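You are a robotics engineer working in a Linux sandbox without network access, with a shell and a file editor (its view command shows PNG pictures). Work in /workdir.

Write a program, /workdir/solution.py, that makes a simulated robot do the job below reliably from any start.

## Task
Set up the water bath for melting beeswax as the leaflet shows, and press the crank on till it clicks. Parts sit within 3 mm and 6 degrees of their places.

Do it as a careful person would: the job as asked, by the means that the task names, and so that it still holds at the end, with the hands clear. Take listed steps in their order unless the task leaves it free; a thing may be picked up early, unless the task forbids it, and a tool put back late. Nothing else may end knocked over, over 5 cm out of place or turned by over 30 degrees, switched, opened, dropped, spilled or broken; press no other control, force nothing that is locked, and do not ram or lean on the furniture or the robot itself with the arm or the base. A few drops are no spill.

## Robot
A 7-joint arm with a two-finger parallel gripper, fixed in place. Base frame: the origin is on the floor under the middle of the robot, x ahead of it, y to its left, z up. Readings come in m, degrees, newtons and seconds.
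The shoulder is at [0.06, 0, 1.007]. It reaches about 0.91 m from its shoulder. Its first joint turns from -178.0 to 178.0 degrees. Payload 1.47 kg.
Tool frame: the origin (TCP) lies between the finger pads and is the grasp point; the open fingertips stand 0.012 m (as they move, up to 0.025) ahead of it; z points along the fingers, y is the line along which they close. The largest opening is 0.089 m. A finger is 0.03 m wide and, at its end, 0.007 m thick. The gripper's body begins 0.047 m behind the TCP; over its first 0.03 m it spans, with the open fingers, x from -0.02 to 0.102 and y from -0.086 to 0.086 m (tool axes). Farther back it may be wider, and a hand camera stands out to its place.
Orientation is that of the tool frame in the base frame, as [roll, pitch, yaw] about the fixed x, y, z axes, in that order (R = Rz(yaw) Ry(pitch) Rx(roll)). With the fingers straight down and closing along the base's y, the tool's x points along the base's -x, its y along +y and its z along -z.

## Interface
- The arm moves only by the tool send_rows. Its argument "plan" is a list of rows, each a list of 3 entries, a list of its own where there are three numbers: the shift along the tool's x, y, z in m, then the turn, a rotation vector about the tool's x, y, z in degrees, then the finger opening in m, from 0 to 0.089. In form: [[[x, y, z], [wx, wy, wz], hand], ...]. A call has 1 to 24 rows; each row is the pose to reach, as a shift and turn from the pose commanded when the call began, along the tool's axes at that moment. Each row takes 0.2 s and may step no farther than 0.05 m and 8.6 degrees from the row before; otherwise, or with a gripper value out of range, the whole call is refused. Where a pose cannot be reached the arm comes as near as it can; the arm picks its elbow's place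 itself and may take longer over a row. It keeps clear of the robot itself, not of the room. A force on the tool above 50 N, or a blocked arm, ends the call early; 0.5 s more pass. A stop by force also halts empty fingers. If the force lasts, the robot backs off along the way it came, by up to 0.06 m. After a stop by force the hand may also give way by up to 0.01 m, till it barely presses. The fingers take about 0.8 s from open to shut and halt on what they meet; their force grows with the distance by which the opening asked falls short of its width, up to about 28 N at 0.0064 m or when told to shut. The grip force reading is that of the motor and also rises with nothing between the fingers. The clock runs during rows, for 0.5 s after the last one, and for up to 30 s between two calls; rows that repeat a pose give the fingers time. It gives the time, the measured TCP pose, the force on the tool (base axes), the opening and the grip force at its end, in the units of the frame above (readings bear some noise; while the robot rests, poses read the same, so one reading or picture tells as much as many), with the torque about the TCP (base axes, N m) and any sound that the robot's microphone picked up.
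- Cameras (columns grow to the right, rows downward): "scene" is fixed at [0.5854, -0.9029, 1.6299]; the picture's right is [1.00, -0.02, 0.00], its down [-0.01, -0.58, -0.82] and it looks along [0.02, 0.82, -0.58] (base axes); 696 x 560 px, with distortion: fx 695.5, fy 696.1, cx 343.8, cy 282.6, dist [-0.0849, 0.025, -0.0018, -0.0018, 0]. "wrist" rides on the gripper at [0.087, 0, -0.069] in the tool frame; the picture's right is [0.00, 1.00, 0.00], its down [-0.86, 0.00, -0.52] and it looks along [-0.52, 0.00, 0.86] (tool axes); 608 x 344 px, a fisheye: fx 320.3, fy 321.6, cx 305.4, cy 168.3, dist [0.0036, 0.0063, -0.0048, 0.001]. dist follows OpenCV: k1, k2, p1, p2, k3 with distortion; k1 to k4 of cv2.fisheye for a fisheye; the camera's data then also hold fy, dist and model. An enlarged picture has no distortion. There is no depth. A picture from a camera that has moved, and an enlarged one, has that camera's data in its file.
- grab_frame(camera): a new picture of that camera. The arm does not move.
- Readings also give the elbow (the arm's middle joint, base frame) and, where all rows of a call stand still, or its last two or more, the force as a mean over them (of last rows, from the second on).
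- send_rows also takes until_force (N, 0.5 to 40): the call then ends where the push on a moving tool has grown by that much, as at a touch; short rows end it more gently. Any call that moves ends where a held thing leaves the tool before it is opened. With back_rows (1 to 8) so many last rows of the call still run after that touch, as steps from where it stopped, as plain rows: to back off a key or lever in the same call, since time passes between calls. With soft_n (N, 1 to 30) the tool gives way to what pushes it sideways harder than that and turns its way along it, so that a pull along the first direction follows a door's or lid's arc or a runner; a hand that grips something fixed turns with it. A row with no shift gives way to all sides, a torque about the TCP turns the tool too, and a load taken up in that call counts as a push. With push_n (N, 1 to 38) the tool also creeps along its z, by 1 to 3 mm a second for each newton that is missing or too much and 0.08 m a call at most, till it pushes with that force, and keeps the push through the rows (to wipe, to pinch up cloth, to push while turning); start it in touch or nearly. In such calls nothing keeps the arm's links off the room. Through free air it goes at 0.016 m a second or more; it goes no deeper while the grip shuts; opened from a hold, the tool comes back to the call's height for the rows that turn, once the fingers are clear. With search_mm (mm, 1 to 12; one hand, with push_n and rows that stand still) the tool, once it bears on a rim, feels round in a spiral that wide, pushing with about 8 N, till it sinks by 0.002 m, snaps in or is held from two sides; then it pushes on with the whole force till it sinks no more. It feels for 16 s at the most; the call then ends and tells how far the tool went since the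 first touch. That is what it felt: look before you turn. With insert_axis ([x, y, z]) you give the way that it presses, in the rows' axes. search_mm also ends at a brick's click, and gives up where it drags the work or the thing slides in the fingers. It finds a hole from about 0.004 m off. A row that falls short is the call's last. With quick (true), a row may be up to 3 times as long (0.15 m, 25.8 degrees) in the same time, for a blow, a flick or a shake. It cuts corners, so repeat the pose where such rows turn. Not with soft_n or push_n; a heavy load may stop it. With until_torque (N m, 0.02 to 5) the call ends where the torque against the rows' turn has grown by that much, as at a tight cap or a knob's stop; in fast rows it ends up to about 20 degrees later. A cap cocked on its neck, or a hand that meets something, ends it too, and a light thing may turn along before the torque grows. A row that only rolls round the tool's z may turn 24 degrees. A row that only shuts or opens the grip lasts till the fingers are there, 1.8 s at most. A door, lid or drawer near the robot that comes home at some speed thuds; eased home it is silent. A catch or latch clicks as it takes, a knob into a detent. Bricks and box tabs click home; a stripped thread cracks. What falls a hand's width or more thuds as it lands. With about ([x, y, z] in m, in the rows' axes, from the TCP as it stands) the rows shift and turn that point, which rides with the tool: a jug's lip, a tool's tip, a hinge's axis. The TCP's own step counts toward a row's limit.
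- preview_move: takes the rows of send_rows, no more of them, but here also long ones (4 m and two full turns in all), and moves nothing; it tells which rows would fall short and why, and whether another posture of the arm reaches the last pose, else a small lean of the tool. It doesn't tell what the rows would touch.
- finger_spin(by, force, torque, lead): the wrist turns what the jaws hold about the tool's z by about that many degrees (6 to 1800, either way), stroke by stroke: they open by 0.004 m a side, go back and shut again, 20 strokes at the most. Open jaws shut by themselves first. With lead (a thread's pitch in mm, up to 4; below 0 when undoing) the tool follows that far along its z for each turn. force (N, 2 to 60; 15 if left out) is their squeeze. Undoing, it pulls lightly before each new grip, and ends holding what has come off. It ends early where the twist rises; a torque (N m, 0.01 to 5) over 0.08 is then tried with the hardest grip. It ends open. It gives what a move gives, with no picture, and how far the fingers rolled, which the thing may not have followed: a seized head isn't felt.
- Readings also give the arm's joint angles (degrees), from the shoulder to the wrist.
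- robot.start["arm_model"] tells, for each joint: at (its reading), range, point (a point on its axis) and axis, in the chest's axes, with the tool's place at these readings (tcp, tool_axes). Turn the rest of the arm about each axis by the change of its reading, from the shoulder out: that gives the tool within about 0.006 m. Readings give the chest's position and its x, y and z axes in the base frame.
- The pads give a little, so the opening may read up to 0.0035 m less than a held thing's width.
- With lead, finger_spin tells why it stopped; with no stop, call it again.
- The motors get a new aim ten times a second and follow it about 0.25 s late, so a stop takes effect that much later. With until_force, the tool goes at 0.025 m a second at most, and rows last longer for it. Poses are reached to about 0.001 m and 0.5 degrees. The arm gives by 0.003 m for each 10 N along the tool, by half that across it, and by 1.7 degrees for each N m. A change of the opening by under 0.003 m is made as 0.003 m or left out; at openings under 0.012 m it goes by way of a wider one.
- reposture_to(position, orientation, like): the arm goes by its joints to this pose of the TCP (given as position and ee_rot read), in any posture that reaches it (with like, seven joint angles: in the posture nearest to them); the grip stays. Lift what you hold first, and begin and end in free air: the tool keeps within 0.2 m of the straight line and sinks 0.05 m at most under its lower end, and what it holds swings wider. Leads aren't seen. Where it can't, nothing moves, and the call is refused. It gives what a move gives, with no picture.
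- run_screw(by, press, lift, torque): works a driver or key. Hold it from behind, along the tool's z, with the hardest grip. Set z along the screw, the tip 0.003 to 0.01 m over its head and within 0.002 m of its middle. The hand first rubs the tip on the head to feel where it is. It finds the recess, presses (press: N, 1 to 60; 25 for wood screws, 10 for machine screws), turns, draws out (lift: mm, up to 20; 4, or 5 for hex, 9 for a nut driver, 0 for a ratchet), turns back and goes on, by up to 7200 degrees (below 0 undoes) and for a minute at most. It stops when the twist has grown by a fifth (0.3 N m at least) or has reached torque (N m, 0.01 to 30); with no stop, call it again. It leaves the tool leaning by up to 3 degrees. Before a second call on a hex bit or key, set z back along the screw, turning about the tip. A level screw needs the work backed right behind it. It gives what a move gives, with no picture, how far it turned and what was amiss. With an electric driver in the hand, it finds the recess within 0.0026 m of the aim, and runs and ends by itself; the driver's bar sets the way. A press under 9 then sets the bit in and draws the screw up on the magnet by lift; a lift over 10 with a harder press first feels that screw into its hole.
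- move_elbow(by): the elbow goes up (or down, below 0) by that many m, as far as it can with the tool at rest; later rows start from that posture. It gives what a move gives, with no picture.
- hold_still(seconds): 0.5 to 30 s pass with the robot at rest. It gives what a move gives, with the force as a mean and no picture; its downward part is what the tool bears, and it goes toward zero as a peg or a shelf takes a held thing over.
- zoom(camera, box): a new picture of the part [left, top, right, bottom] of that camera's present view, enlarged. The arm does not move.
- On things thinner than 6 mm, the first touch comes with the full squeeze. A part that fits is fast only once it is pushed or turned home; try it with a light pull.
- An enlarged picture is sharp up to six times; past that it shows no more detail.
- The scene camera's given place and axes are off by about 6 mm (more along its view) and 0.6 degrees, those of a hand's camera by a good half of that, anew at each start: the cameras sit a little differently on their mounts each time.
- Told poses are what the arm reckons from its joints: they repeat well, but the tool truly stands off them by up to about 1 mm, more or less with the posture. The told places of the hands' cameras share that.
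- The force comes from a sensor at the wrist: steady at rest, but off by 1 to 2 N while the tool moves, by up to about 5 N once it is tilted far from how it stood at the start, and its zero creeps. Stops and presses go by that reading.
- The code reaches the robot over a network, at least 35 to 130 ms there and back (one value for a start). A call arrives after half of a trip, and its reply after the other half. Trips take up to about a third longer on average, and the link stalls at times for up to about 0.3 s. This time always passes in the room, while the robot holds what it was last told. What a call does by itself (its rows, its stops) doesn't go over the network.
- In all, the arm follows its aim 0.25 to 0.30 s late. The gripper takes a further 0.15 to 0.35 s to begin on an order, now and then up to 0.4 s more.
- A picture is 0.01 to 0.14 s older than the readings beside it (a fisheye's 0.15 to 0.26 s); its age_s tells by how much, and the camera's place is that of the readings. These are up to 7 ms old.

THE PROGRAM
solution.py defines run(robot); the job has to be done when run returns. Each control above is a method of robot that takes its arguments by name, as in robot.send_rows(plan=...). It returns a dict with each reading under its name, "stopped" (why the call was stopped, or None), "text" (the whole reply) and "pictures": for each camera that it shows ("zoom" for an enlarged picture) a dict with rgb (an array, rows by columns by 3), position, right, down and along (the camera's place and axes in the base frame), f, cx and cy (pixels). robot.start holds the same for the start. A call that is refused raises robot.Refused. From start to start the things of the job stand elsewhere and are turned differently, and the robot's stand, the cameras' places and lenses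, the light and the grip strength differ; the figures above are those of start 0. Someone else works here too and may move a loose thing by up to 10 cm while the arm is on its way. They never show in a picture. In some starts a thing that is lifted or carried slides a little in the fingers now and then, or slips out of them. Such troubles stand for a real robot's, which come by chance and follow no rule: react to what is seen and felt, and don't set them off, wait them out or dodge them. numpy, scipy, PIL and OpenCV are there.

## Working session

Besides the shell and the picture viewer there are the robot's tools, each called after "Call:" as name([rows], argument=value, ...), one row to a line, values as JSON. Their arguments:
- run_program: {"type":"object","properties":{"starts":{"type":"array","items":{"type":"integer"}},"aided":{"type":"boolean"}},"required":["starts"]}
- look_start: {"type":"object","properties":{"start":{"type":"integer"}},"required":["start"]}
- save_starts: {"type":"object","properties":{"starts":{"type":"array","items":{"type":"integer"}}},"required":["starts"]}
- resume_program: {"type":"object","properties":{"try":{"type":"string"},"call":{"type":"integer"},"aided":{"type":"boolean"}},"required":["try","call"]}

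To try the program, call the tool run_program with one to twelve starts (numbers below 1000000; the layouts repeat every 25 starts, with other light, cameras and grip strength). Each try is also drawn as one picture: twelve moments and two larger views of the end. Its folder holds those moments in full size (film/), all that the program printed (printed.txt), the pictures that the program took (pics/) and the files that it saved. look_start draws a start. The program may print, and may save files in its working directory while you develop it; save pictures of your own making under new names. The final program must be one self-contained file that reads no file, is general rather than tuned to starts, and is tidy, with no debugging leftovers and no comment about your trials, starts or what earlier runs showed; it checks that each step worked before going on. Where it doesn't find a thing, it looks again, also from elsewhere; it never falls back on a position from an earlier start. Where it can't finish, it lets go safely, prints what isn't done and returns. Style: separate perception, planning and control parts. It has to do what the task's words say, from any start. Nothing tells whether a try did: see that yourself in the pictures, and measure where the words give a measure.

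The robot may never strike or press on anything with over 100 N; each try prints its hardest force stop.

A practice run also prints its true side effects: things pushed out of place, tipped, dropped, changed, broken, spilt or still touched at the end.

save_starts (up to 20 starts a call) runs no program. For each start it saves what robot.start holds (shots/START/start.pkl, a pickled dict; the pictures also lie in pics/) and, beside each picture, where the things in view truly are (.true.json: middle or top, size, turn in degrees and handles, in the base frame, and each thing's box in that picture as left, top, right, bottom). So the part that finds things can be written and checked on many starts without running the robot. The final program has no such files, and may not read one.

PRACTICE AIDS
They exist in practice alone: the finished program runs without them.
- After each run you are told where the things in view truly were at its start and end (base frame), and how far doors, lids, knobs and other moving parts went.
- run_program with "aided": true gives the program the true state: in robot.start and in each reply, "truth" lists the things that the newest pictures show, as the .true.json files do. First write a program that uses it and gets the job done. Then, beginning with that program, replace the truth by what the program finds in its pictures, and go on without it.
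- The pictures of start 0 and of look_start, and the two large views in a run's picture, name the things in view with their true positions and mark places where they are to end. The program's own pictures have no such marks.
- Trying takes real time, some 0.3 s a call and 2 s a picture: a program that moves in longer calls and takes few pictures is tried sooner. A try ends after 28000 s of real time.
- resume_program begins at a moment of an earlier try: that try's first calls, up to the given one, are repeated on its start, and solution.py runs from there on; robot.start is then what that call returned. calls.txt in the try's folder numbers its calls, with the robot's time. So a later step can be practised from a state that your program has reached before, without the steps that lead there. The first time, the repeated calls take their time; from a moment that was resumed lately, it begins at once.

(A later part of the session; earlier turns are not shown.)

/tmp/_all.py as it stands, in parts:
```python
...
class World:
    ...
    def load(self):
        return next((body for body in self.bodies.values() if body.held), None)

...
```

Call:
run_program(starts=[300,302,304,305,307,308,309,310,311,314])

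```text
start 300: the program ran to its end; ended at 436 s after 308 calls; force stops 0; side effects: none; picture: runs/029_start300/film.png
truly, at the start (base frame, m): warmer stand middle [0.688, 0.211, 0.778], turned -91.0 degrees; unlit tea light middle [0.492, 0.153, 0.758], turned -45.0 degrees; oblong water pan middle [0.503, 0.402, 0.778], turned -102.0 degrees; red pan cover middle [0.832, 0.084, 0.766], turned 40.0 degrees; melting beaker middle [0.342, 0.3, 0.793], turned -174.0 degrees; stirring paddle middle [0.432, 0.213, 0.806], turned -45.0 degrees; beaker lid middle [0.535, 0.04, 0.758], turned 40.0 degrees; dial thermometer middle [0.683, -0.05, 0.768], turned 116.0 degrees; stirring crank middle [0.593, 0.003, 0.76], turned 52.0 degrees
truly, at the end (base frame, m): warmer stand middle [0.688, 0.211, 0.778], turned -91.0 degrees; oblong water pan middle [0.688, 0.212, 0.824], turned -90.0 degrees; red pan cover middle [0.688, 0.213, 0.861], turned 90.0 degrees; melting beaker middle [0.689, 0.212, 0.847], turned -180.0 degrees; stirring paddle middle [0.689, 0.211, 0.865], turned 180.0 degrees; beaker lid middle [0.689, 0.212, 0.891], turned 16.0 degrees; dial thermometer middle [0.689, 0.27, 0.856], turned 51.0 degrees; stirring crank middle [0.689, 0.23, 0.924], turned 90.0 degrees; beige prep board middle [0.616, 0.177, 0.745], turned -45.0 degrees; thermometer holder middle [0.726, -0.081, 0.778], turned -45.0 degrees; water bath leaflet middle [0.821, 0.382, 0.873], turned -45.0 degrees

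start 302: the program ran to its end; ended at 512 s after 356 calls; force stops 0; side effects: none; picture: runs/029_start302/film.png
truly, at the start (base frame, m): warmer stand middle [0.668, -0.353, 0.778], turned -7.0 degrees; unlit tea light middle [0.506, -0.34, 0.758], turned -90.0 degrees; oblong water pan middle [0.685, -0.182, 0.778], turned -38.0 degrees; red pan cover middle [0.629, -0.605, 0.766], turned -87.0 degrees; melting beaker middle [0.508, -0.124, 0.793], turned -86.0 degrees; stirring paddle middle [0.523, -0.244, 0.806], turned -5.0 degrees; beaker lid middle [0.5, -0.544, 0.758], turned -150.0 degrees; dial thermometer middle [0.484, -0.716, 0.768], turned -44.0 degrees; stirring crank middle [0.435, -0.402, 0.755], turned 80.0 degrees
truly, at the end (base frame, m): warmer stand middle [0.668, -0.353, 0.778], turned -7.0 degrees; oblong water pan middle [0.669, -0.352, 0.824], turned -7.0 degrees; red pan cover middle [0.668, -0.352, 0.861], turned 173.0 degrees; melting beaker middle [0.667, -0.353, 0.847], turned -112.0 degrees; stirring paddle middle [0.668, -0.354, 0.865], turned 85.0 degrees; beaker lid middle [0.668, -0.353, 0.891], turned -126.0 degrees; dial thermometer middle [0.612, -0.346, 0.856], turned 58.0 degrees; stirring crank middle [0.65, -0.351, 0.924], turned 174.0 degrees; beige prep board middle [0.611, -0.41, 0.745], turned -90.0 degrees; water bath leaflet middle [0.901, -0.41, 0.873], turned -90.0 degrees; thermometer holder middle [0.506, -0.67, 0.778], turned -90.0 degrees

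start 304: the program ran to its end; ended at 502 s after 342 calls; force stops 0; side effects: none; picture: runs/029_start304/film.png
truly, at the start (base frame, m): warmer stand middle [0.539, -0.437, 0.778], turned -107.0 degrees; unlit tea light middle [0.406, -0.34, 0.758], turned -90.0 degrees; oblong water pan middle [0.593, -0.187, 0.778], turned 66.0 degrees; red pan cover middle [0.556, -0.61, 0.766], turned 0.0 degrees; melting beaker middle [0.459, -0.109, 0.793], turned -19.0 degrees; stirring paddle middle [0.441, -0.263, 0.806], turned -86.0 degrees; beaker lid middle [0.342, -0.241, 0.755], turned 171.0 degrees; dial thermometer middle [0.542, -0.696, 0.768], turned -4.0 degrees; stirring crank middle [0.363, -0.517, 0.76], turned -80.0 degrees; beige prep board middle [0.511, -0.41, 0.745], turned -90.0 degrees; thermometer holder middle [0.406, -0.67, 0.778], turned -90.0 degrees
truly, at the end (base frame, m): warmer stand middle [0.539, -0.437, 0.778], turned -107.0 degrees; oblong water pan middle [0.539, -0.436, 0.824], turned 72.0 degrees; red pan cover middle [0.539, -0.436, 0.861], turned 73.0 degrees; melting beaker middle [0.54, -0.437, 0.847], turned -68.0 degrees; stirring paddle middle [0.54, -0.437, 0.865], turned -17.0 degrees; beaker lid middle [0.539, -0.437, 0.891], turned 49.0 degrees; dial thermometer middle [0.557, -0.382, 0.856], turned -22.0 degrees; stirring crank middle [0.545, -0.419, 0.924], turned 73.0 degrees; beige prep board middle [0.511, -0.41, 0.745], turned -90.0 degrees; thermometer holder middle [0.406, -0.67, 0.778], turned -90.0 degrees; water bath leaflet middle [0.801, -0.41, 0.873], turned -90.0 degrees

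start 305: the program ran to its end; ended at 467 s after 344 calls; force stops 0; side effects: none; picture: runs/029_start305/film.png
truly, at the start (base frame, m): warmer stand middle [0.502, -0.321, 0.778], turned -163.0 degrees; unlit tea light middle [0.356, -0.24, 0.758], turned -90.0 degrees; oblong water pan middle [0.558, -0.137, 0.778], turned 105.0 degrees; red pan cover middle [0.557, -0.5, 0.766], turned -85.0 degrees; melting beaker middle [0.322, -0.014, 0.793], turned -146.0 degrees; stirring paddle middle [0.395, -0.161, 0.806], turned -26.0 degrees; beaker lid middle [0.329, -0.34, 0.758], turned -169.0 degrees; dial thermometer middle [0.478, -0.598, 0.761], turned 144.0 degrees; stirring crank middle [0.337, -0.445, 0.76], turned 102.0 degrees; thermometer holder middle [0.356, -0.57, 0.778], turned -90.0 degrees; beige prep board middle [0.461, -0.31, 0.745], turned -90.0 degrees
truly, at the end (base frame, m): warmer stand middle [0.502, -0.321, 0.778], turned -163.0 degrees; oblong water pan middle [0.502, -0.321, 0.824], turned -164.0 degrees; red pan cover middle [0.502, -0.321, 0.861], turned -164.0 degrees; melting beaker middle [0.503, -0.322, 0.847], turned -152.0 degrees; stirring paddle middle [0.501, -0.321, 0.865], turned 16.0 degrees; beaker lid middle [0.502, -0.322, 0.891], turned -152.0 degrees; dial thermometer middle [0.447, -0.336, 0.856], turned -145.0 degrees; stirring crank middle [0.484, -0.326, 0.924], turned -165.0 degrees; beige prep board middle [0.461, -0.31, 0.745], turned -90.0 degrees; water bath leaflet middle [0.751, -0.31, 0.873], turned -90.0 degrees; thermometer holder middle [0.356, -0.57, 0.778], turned -90.0 degrees

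start 307: the program ran to its end; ended at 488 s after 358 calls; force stops 0; side effects: none; picture: runs/029_start307/film.png
truly, at the start (base frame, m): warmer stand middle [0.543, -0.334, 0.778], turned 88.0 degrees; unlit tea light middle [0.36, -0.217, 0.758], turned 138.0 degrees; oblong water pan middle [0.528, -0.071, 0.778], turned -3.0 degrees; red pan cover middle [0.499, -0.585, 0.766], turned -179.0 degrees; melting beaker middle [0.346, 0.018, 0.793], turned 89.0 degrees; stirring paddle middle [0.36, -0.1, 0.806], turned 97.0 degrees; beaker lid middle [0.316, -0.307, 0.758], turned 11.0 degrees; dial thermometer middle [0.34, -0.579, 0.772], turned 175.0 degrees; stirring crank middle [0.421, -0.384, 0.76], turned -50.0 degrees; beige prep board middle [0.461, -0.31, 0.745], turned -90.0 degrees
truly, at the end (base frame, m): warmer stand middle [0.543, -0.334, 0.778], turned 88.0 degrees; oblong water pan middle [0.543, -0.333, 0.824], turned -92.0 degrees; red pan cover middle [0.544, -0.332, 0.861], turned 88.0 degrees; melting beaker middle [0.543, -0.333, 0.847], turned -1.0 degrees; stirring paddle middle [0.543, -0.334, 0.865], turned 88.0 degrees; beaker lid middle [0.543, -0.334, 0.891], turned 5.0 degrees; dial thermometer middle [0.546, -0.276, 0.856], turned -11.0 degrees; stirring crank middle [0.544, -0.316, 0.924], turned 88.0 degrees; beige prep board middle [0.461, -0.31, 0.745], turned -90.0 degrees; water bath leaflet middle [0.751, -0.31, 0.873], turned -90.0 degrees; thermometer holder middle [0.356, -0.57, 0.778], turned -90.0 degrees

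start 308: the program ran to its end; ended at 455 s after 325 calls; force stops 0; side effects: none; picture: runs/029_start308/film.png
truly, at the start (base frame, m): warmer stand middle [0.643, -0.376, 0.778], turned -113.0 degrees; unlit tea light middle [0.493, -0.281, 0.758], turned 1.0 degrees; oblong water pan middle [0.637, -0.2, 0.778], turned -4.0 degrees; red pan cover middle [0.634, -0.606, 0.766], turned -30.0 degrees; melting beaker middle [0.436, -0.125, 0.793], turned -73.0 degrees; stirring paddle middle [0.462, -0.221, 0.806], turned 77.0 degrees; beaker lid middle [0.392, -0.311, 0.755], turned -136.0 degrees; dial thermometer middle [0.489, -0.576, 0.768], turned -143.0 degrees; stirring crank middle [0.388, -0.47, 0.754], turned 92.0 degrees; beige prep board middle [0.561, -0.41, 0.745], turned -90.0 degrees
truly, at the end (base frame, m): warmer stand middle [0.643, -0.376, 0.778], turned -113.0 degrees; oblong water pan middle [0.644, -0.375, 0.824], turned -113.0 degrees; red pan cover middle [0.643, -0.375, 0.861], turned -113.0 degrees; melting beaker middle [0.643, -0.374, 0.847], turned -142.0 degrees; stirring paddle middle [0.644, -0.374, 0.865], turned -24.0 degrees; beaker lid middle [0.643, -0.374, 0.891], turned 77.0 degrees; dial thermometer middle [0.621, -0.427, 0.856], turned 156.0 degrees; stirring crank middle [0.637, -0.391, 0.924], turned -113.0 degrees; beige prep board middle [0.561, -0.41, 0.745], turned -90.0 degrees; water bath leaflet middle [0.851, -0.41, 0.873], turned -90.0 degrees; thermometer holder middle [0.456, -0.67, 0.778], turned -90.0 degrees

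start 309: the program ran to its end; ended at 468 s after 344 calls; force stops 0; side effects: none; picture: runs/029_start309/film.png
truly, at the start (base frame, m): warmer stand middle [0.679, 0.257, 0.778], turned -46.0 degrees; unlit tea light middle [0.519, 0.2, 0.758], turned -46.0 degrees; oblong water pan middle [0.514, 0.403, 0.778], turned -99.0 degrees; red pan cover middle [0.834, 0.136, 0.766], turned 126.0 degrees; melting beaker middle [0.398, 0.327, 0.793], turned -46.0 degrees; stirring paddle middle [0.46, 0.262, 0.806], turned -46.0 degrees; beaker lid middle [0.561, 0.106, 0.758], turned 107.0 degrees; dial thermometer middle [0.683, -0.017, 0.768], turned -2.0 degrees; stirring crank middle [0.684, 0.087, 0.76], turned 35.0 degrees; beige prep board middle [0.643, 0.223, 0.745], turned -46.0 degrees
truly, at the end (base frame, m): warmer stand middle [0.679, 0.257, 0.778], turned -46.0 degrees; oblong water pan middle [0.68, 0.257, 0.824], turned -46.0 degrees; red pan cover middle [0.68, 0.257, 0.861], turned 134.0 degrees; melting beaker middle [0.68, 0.257, 0.847], turned -49.0 degrees; stirring paddle middle [0.68, 0.257, 0.865], turned 43.0 degrees; beaker lid middle [0.68, 0.257, 0.891], turned -113.0 degrees; dial thermometer middle [0.64, 0.298, 0.856], turned 33.0 degrees; stirring crank middle [0.668, 0.27, 0.924], turned 133.0 degrees; beige prep board middle [0.643, 0.223, 0.745], turned -46.0 degrees; thermometer holder middle [0.747, -0.038, 0.778], turned -46.0 degrees; water bath leaflet middle [0.856, 0.418, 0.873], turned -45.0 degrees

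start 310: the program ran to its end; ended at 476 s after 331 calls; force stops 0; side effects: none; picture: runs/029_start310/film.png
truly, at the start (base frame, m): warmer stand middle [0.682, 0.262, 0.778], turned -144.0 degrees; unlit tea light middle [0.528, 0.188, 0.758], turned -45.0 degrees; oblong water pan middle [0.566, 0.414, 0.778], turned 39.0 degrees; red pan cover middle [0.848, 0.121, 0.766], turned 99.0 degrees; melting beaker middle [0.386, 0.41, 0.793], turned 94.0 degrees; stirring paddle middle [0.482, 0.233, 0.806], turned -7.0 degrees; beaker lid middle [0.574, 0.05, 0.755], turned 120.0 degrees; dial thermometer middle [0.808, -0.107, 0.768], turned -69.0 degrees; stirring crank middle [0.672, 0.096, 0.76], turned 73.0 degrees; thermometer holder middle [0.761, -0.045, 0.778], turned -45.0 degrees; beige prep board middle [0.651, 0.213, 0.745], turned -45.0 degrees
truly, at the end (base frame, m): warmer stand middle [0.682, 0.262, 0.778], turned -144.0 degrees; oblong water pan middle [0.682, 0.262, 0.824], turned 35.0 degrees; red pan cover middle [0.682, 0.262, 0.861], turned -144.0 degrees; melting beaker middle [0.681, 0.263, 0.847], turned 68.0 degrees; stirring paddle middle [0.682, 0.262, 0.865], turned -145.0 degrees; beaker lid middle [0.682, 0.262, 0.891], turned -71.0 degrees; dial thermometer middle [0.636, 0.229, 0.856], turned 140.0 degrees; stirring crank middle [0.667, 0.252, 0.924], turned -145.0 degrees; beige prep board middle [0.651, 0.213, 0.745], turned -45.0 degrees; water bath leaflet middle [0.856, 0.418, 0.873], turned -45.0 degrees; thermometer holder middle [0.761, -0.045, 0.778], turned -45.0 degrees

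start 311: the program ran to its end; ended at 566 s after 380 calls; force stops 0; side effects: none; picture: runs/029_start311/film.png
truly, at the start (base frame, m): warmer stand middle [0.373, 0.535, 0.778], turned 17.0 degrees; unlit tea light middle [0.34, 0.356, 0.758], turned 0.0 degrees; oblong water pan middle [0.174, 0.498, 0.778], turned -109.0 degrees; red pan cover middle [0.663, 0.521, 0.766], turned 24.0 degrees; melting beaker middle [0.124, 0.332, 0.793], turned 43.0 degrees; stirring paddle middle [0.273, 0.366, 0.806], turned 88.0 degrees; beaker lid middle [0.41, 0.291, 0.755], turned -101.0 degrees; dial thermometer middle [0.723, 0.311, 0.758], turned 87.0 degrees; stirring crank middle [0.491, 0.321, 0.76], turned 0.0 degrees; beige prep board middle [0.41, 0.461, 0.745], turned 0.0 degrees; thermometer holder middle [0.67, 0.356, 0.778], turned 0.0 degrees
truly, at the end (base frame, m): warmer stand middle [0.373, 0.535, 0.778], turned 17.0 degrees; oblong water pan middle [0.373, 0.534, 0.824], turned -163.0 degrees; red pan cover middle [0.373, 0.535, 0.861], turned -163.0 degrees; melting beaker middle [0.373, 0.534, 0.847], turned 26.0 degrees; stirring paddle middle [0.374, 0.534, 0.865], turned -163.0 degrees; beaker lid middle [0.373, 0.535, 0.891], turned -130.0 degrees; dial thermometer middle [0.319, 0.519, 0.856], turned 70.0 degrees; stirring crank middle [0.356, 0.529, 0.924], turned -163.0 degrees; beige prep board middle [0.41, 0.461, 0.745], turned 0.0 degrees; water bath leaflet middle [0.41, 0.751, 0.873], turned 0.0 degrees; thermometer holder middle [0.67, 0.356, 0.778], turned 0.0 degrees

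start 314: the program ran to its end; ended at 540 s after 353 calls; force stops 0; side effects: none; picture: runs/029_start314/film.png
truly, at the start (base frame, m): warmer stand middle [0.584, -0.412, 0.778], turned 0.0 degrees; unlit tea light middle [0.406, -0.34, 0.758], turned -90.0 degrees; oblong water pan middle [0.526, -0.244, 0.778], turned 91.0 degrees; red pan cover middle [0.518, -0.681, 0.766], turned 100.0 degrees; melting beaker middle [0.402, -0.13, 0.793], turned -136.0 degrees; stirring paddle middle [0.393, -0.233, 0.806], turned -12.0 degrees; beaker lid middle [0.368, -0.462, 0.758], turned 158.0 degrees; dial thermometer middle [0.383, -0.738, 0.758], turned -27.0 degrees; stirring crank middle [0.524, -0.538, 0.76], turned -82.0 degrees; beige prep board middle [0.511, -0.41, 0.745], turned -90.0 degrees; thermometer holder middle [0.406, -0.67, 0.778], turned -90.0 degrees
truly, at the end (base frame, m): warmer stand middle [0.584, -0.412, 0.778], turned 0.0 degrees; oblong water pan middle [0.584, -0.412, 0.824], turned -180.0 degrees; red pan cover middle [0.584, -0.412, 0.861], turned 179.0 degrees; melting beaker middle [0.584, -0.413, 0.847], turned 98.0 degrees; stirring paddle middle [0.584, -0.414, 0.865], turned 0.0 degrees; beaker lid middle [0.584, -0.413, 0.891], turned 167.0 degrees; dial thermometer middle [0.528, -0.412, 0.856], turned 120.0 degrees; stirring crank middle [0.566, -0.413, 0.924], turned 180.0 degrees; beige prep board middle [0.511, -0.41, 0.745], turned -90.0 degrees; water bath leaflet middle [0.801, -0.41, 0.873], turned -90.0 degrees; thermometer holder middle [0.406, -0.67, 0.778], turned -90.0 degrees
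```

```bash
cd /workdir && md5sum solution.py; wc -c runs/029*/printed.txt | tail -11; head -5 runs/029_start300/calls.txt; ls runs/029_start300/film | head -20; python3 - <<'EOF'
import numpy as np
# stand, pan, cover, beaker, paddle, lid, thermometer, crank: x, y (mm), turn
E={300:[(688,211,-91),(688,212,-90),(688,213,90),(689,212,0),(689,211,180),(689,212,0),(689,270,0),(689,230,90)],
302:[(668,-353,-7),(669,-352,-7),(668,-352,173),(667,-353,0),(668,-354,85),(668,-353,0),(612,-346,0),(650,-351,174)],
304:[(539,-437,-107),(539,-436,72),(539,-436,73),(540,-437,0),(540,-437,-17),(539,-437,0),(557,-382,0),(545,-419,73)],
305:[(502,-321,-163),(502,-321,-164),(502,-321,-164),(503,-322,0),(501,-321,16),(502,-322,0),(447,-336,0),(484,-326,-165)],
307:[(543,-334,88),(543,-333,-92),(544,-332,88),(543,-333,0),(543,-334,88),(543,-334,0),(546,-276,0),(544,-316,88)],
308:[(643,-376,-113),(644,-375,-113),(643,-375,-113),(643,-374,0),(644,-374,-24),(643,-374,0),(621,-427,0),(637,-391,-113)],
309:[(679,257,-46),(680,257,-46),(680,257,134),(680,257,0),(680,257,43),(680,257,0),(640,298,0),(668,270,133)],
310:[(682,262,-144),(682,262,35),(682,262,-144),(681,263,0),(682,262,-145),(682,262,0),(636,229,0),(667,252,-145)],
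311:[(373,535,17),(373,534,-163),(373,535,-163),(373,534,0),(374,534,-163),(373,535,0),(319,519,0),(356,529,-163)],
314:[(584,-412,0),(584,-412,-180),(584,-412,179),(584,-413,0),(584,-414,0),(584,-413,0),(528,-412,0),(566,-413,180)]}
w=lambda a,p:(a+p/2)%p-p/2
for s,e in E.items():
    e=np.array(e,float); a=e[0,2]+180*round(w(e[2,2]-e[0,2],360)/180); d=np.array([np.cos(np.radians(a)),np.sin(np.radians(a))])
    off=np.linalg.norm(e[1:,:2]-e[0,:2]-np.array([0,0,0,0,0,57,18.25])[:,None]*d,axis=1)
    print(s,'max mm %.1f'%off.max(),'deg',[w(e[1,2]-a,180),w(e[2,2]-a,360),w(e[4,2]-a,90),w(e[7,2]-a,360)])
EOF
python3 - <<'EOF'
import cv2,glob,numpy as np
ims=[]
for d in sorted(glob.glob('/workdir/runs/029*')):
    best=None
    calls=[l.split() for l in open(d+'/calls.txt')]
    fs=sorted(glob.glob(d+'/pics/*_zoom.png'),key=lambda f:int(f.split('/')[-1].split('_')[0]))
    print(d[-3:],len(fs),[f.split('/')[-1] for f in fs[:1]],end='; ')
EOF
```

```text
9063d139dacbcf236031d747855ec111  solution.py
0 runs/029_start300/printed.txt
0 runs/029_start302/printed.txt
0 runs/029_start304/printed.txt
0 runs/029_start305/printed.txt
0 runs/029_start307/printed.txt
0 runs/029_start308/printed.txt
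0 runs/029_start309/printed.txt
0 runs/029_start310/printed.txt
0 runs/029_start311/printed.txt
0 runs/029_start314/printed.txt
0 total
1 0.1 s zoom
2 5.4 s reposture_to
3 7.5 s send_rows
4 9.6 s send_rows
5 11.2 s send_rows
00_0s.png
01_17s.png
02_40s.png
03_81s.png
04_109s.png
05_135s.png
06_172s.png
07_203s.png
08_255s.png
09_300s.png
10_375s.png
11_436s.png
300 max mm 2.0 deg [np.float64(1.0), np.float64(1.0), np.float64(1.0), np.float64(1.0)]
302 max mm 1.4 deg [np.float64(0.0), np.float64(0.0), np.float64(2.0), np.float64(1.0)]
304 max mm 1.4 deg [np.float64(-1.0), np.float64(0.0), np.float64(0.0), np.float64(0.0)]
305 max mm 1.7 deg [np.float64(-1.0), np.float64(-1.0), np.float64(-1.0), np.float64(-2.0)]
307 max mm 2.2 deg [np.float64(0.0), np.float64(0.0), np.float64(0.0), np.float64(0.0)]
308 max mm 2.2 deg [np.float64(0.0), np.float64(0.0), np.float64(-1.0), np.float64(0.0)]
309 max mm 1.7 deg [np.float64(0.0), np.float64(0.0), np.float64(-1.0), np.float64(-1.0)]
310 max mm 1.4 deg [np.float64(-1.0), np.float64(0.0), np.float64(-1.0), np.float64(-1.0)]
311 max mm 1.4 deg [np.float64(0.0), np.float64(0.0), np.float64(0.0), np.float64(0.0)]
314 max mm 2.0 deg [np.float64(0.0), np.float64(-1.0), np.float64(0.0), np.float64(0.0)]
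300 113 ['001_zoom.png']; 302 132 ['001_zoom.png']; 304 124 ['001_zoom.png']; 305 121 ['001_zoom.png']; 307 127 ['001_zoom.png']; 308 121 ['001_zoom.png']; 309 125 ['001_zoom.png']; 310 121 ['001_zoom.png']; 311 139 ['001_zoom.png']; 314 128 ['001_zoom.png']; 
```

View /workdir/runs/029_start311/film.png

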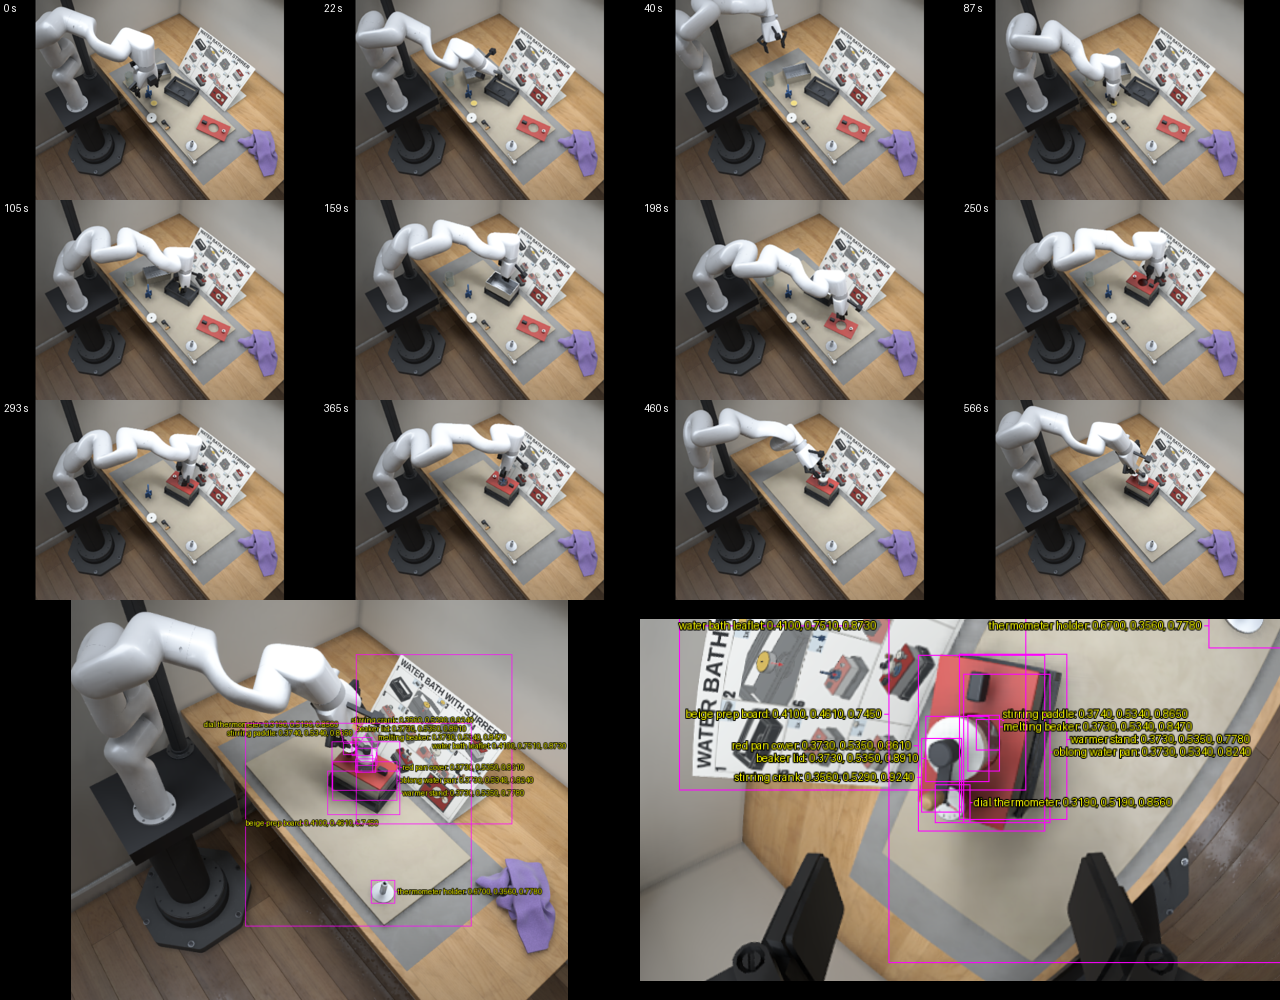

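```bash
cd /workdir && cat runs/029_start300/pics/001_zoom.json | head -c 600; echo; cat > dev/t33.py <<'EOF'
import cv2,glob,json,sys,numpy as np
S=json.loads(sys.argv[2]); lights=[]; lost=[]
def lab(f,t): 
    im=cv2.resize(cv2.imread(f),(250,250),interpolation=cv2.INTER_AREA); cv2.putText(im,t,(3,16),0,0.5,(0,0,255),2); return im
for s,xy in S.items():
    d=f'/workdir/runs/{sys.argv[1]}_start{s}'
    calls=[l.split() for l in open(d+'/calls.txt') if l[0].isdigit()]
    fs=sorted(glob.glob(d+'/pics/*_zoom.png'),key=lambda f:int(f.split('/')[-1].split('_')[0]))
    z=[i for i,c in enumerate(calls) if c[-1]=='zoom']; F=dict(zip(z,fs))
    hit=[]
    for f in fs:
        j=json.load(open(f[:-3]+'json')); v=np.array([*xy,0.765])-j['position']; r=np.linalg.norm(v)
        if r<0.2 and v@j['along']/r>0.97: hit.append(f)
    lights.append(lab(hit[1],s))
    for i in range(1,len(calls)):
        if calls[i][-1]=='hold_still' and 1.45<float(calls[i][1])-float(calls[i-1][1]):
            print(s,[(c[0],c[1],c[-1][:4]) for c in calls[i-4:i+1]])
cv2.imwrite('/workdir/pics/a.png',np.vstack([np.hstack(lights[:5]),np.hstack(lights[5:10])]))
EOF
python3 dev/t33.py 029 '{"300":[0.688,0.211],"302":[0.668,-0.353],"304":[0.539,-0.437],"305":[0.502,-0.321],"307":[0.543,-0.334],"308":[0.643,-0.376],"309":[0.679,0.257],"310":[0.682,0.262],"311":[0.373,0.535],"314":[0.584,-0.412]}' | head -40
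```

```text
{"position": [0.8805, -0.5248, 1.4191], "right": [0.8945, 0.447, 0.0], "down": [0.2534, -0.5072, -0.8237], "along": [-0.3682, 0.7369, -0.567], "f": 593.7, "cx": 342.1, "cy": 282.3, "age_s": 0.072}
305 [('233', '322.6', 'send'), ('234', '323.9', 'hold'), ('235', '324.0', 'zoom'), ('236', '324.1', 'zoom'), ('237', '325.6', 'hold')]
307 [('212', '291.8', 'zoom'), ('213', '293.2', 'hold'), ('214', '293.3', 'zoom'), ('215', '293.4', 'zoom'), ('216', '295.7', 'hold')]
309 [('71', '112.5', 'zoom'), ('72', '112.8', 'zoom'), ('73', '112.9', 'zoom'), ('74', '112.9', 'zoom'), ('75', '115.6', 'hold')]
311 [('119', '198.2', 'send'), ('120', '199.4', 'hold'), ('121', '199.4', 'zoom'), ('122', '199.6', 'zoom'), ('123', '202.1', 'hold')]
```

View /workdir/pics/a.png

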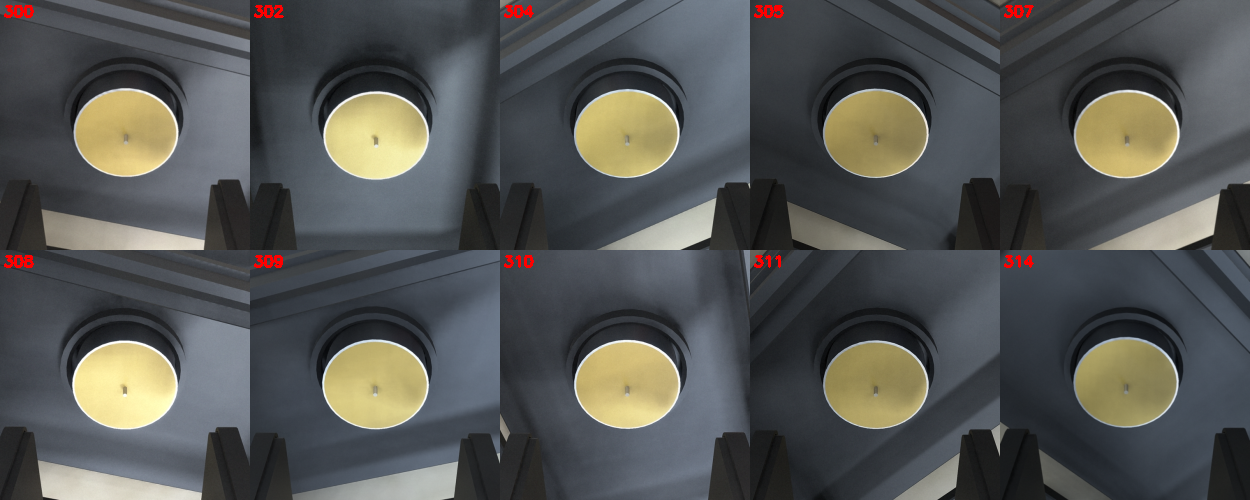

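```bash
cd /workdir && python3 - <<'EOF'
import cv2,glob,numpy as np
rows=[]
for s,c in ((305,237),(307,216),(309,75),(311,123)):
    d=f'/workdir/runs/029_start{s}'
    calls=[l.split() for l in open(d+'/calls.txt') if l[0].isdigit()]
    fs=sorted(glob.glob(d+'/pics/*_zoom.png'),key=lambda f:int(f.split('/')[-1].split('_')[0]))
    z=[int(x[0]) for x in calls if x[-1]=='zoom']; k=sum(i<c for i in z)
    print(s,' '.join(f"{x[0]}:{x[1]}{x[-1][:2]}" for x in calls[c-12:c+10]))
    row=[]
    for i in range(k-4,k+4):
        im=cv2.resize(cv2.imread(fs[i]),(200,200),interpolation=cv2.INTER_AREA); cv2.putText(im,f'{s} #{z[i]}',(3,16),0,0.5,(0,0,255),2); row.append(im)
    rows.append(np.hstack(row))
cv2.imwrite('/workdir/pics/a.png',np.vstack(rows))
EOF
```

```text
305 226:308.4zo 227:310.3se 228:311.9se 229:314.3se 230:316.9se 231:319.0se 232:320.4se 233:322.6se 234:323.9ho 235:324.0zo 236:324.1zo 237:325.6ho 238:325.6zo 239:325.7zo 240:326.1zo 241:326.2zo 242:326.3zo 243:331.7se 244:332.9ho 245:333.0zo 246:333.1zo 247:334.2se
307 205:283.8zo 206:283.9zo 207:288.1se 208:289.6se 209:290.5mo 210:291.7ho 211:291.7zo 212:291.8zo 213:293.2ho 214:293.3zo 215:293.4zo 216:295.7ho 217:297.7se 218:301.2se 219:302.0mo 220:303.4re 221:305.4se 222:306.6ho 223:306.6zo 224:306.6zo 225:310.2se 226:313.6se
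309 64:103.6se 65:106.0se 66:107.6se 67:109.0se 68:111.2se 69:112.4ho 70:112.5zo 71:112.5zo 72:112.8zo 73:112.9zo 74:112.9zo 75:115.6ho 76:117.7se 77:120.1se 78:121.0mo 79:122.5re 80:123.7ho 81:123.8zo 82:123.8zo 83:126.6se 84:128.4se 85:129.6ho
311 112:187.6zo 113:187.7zo 114:189.0se 115:191.1se 116:193.1se 117:194.5se 118:195.9se 119:198.2se 120:199.4ho 121:199.4zo 122:199.6zo 123:202.1ho 124:204.2se 125:207.0se 126:208.2ho 127:208.3zo 128:208.4zo 129:211.8se 130:213.0ho 131:213.1zo 132:213.2zo 133:215.1zo
```

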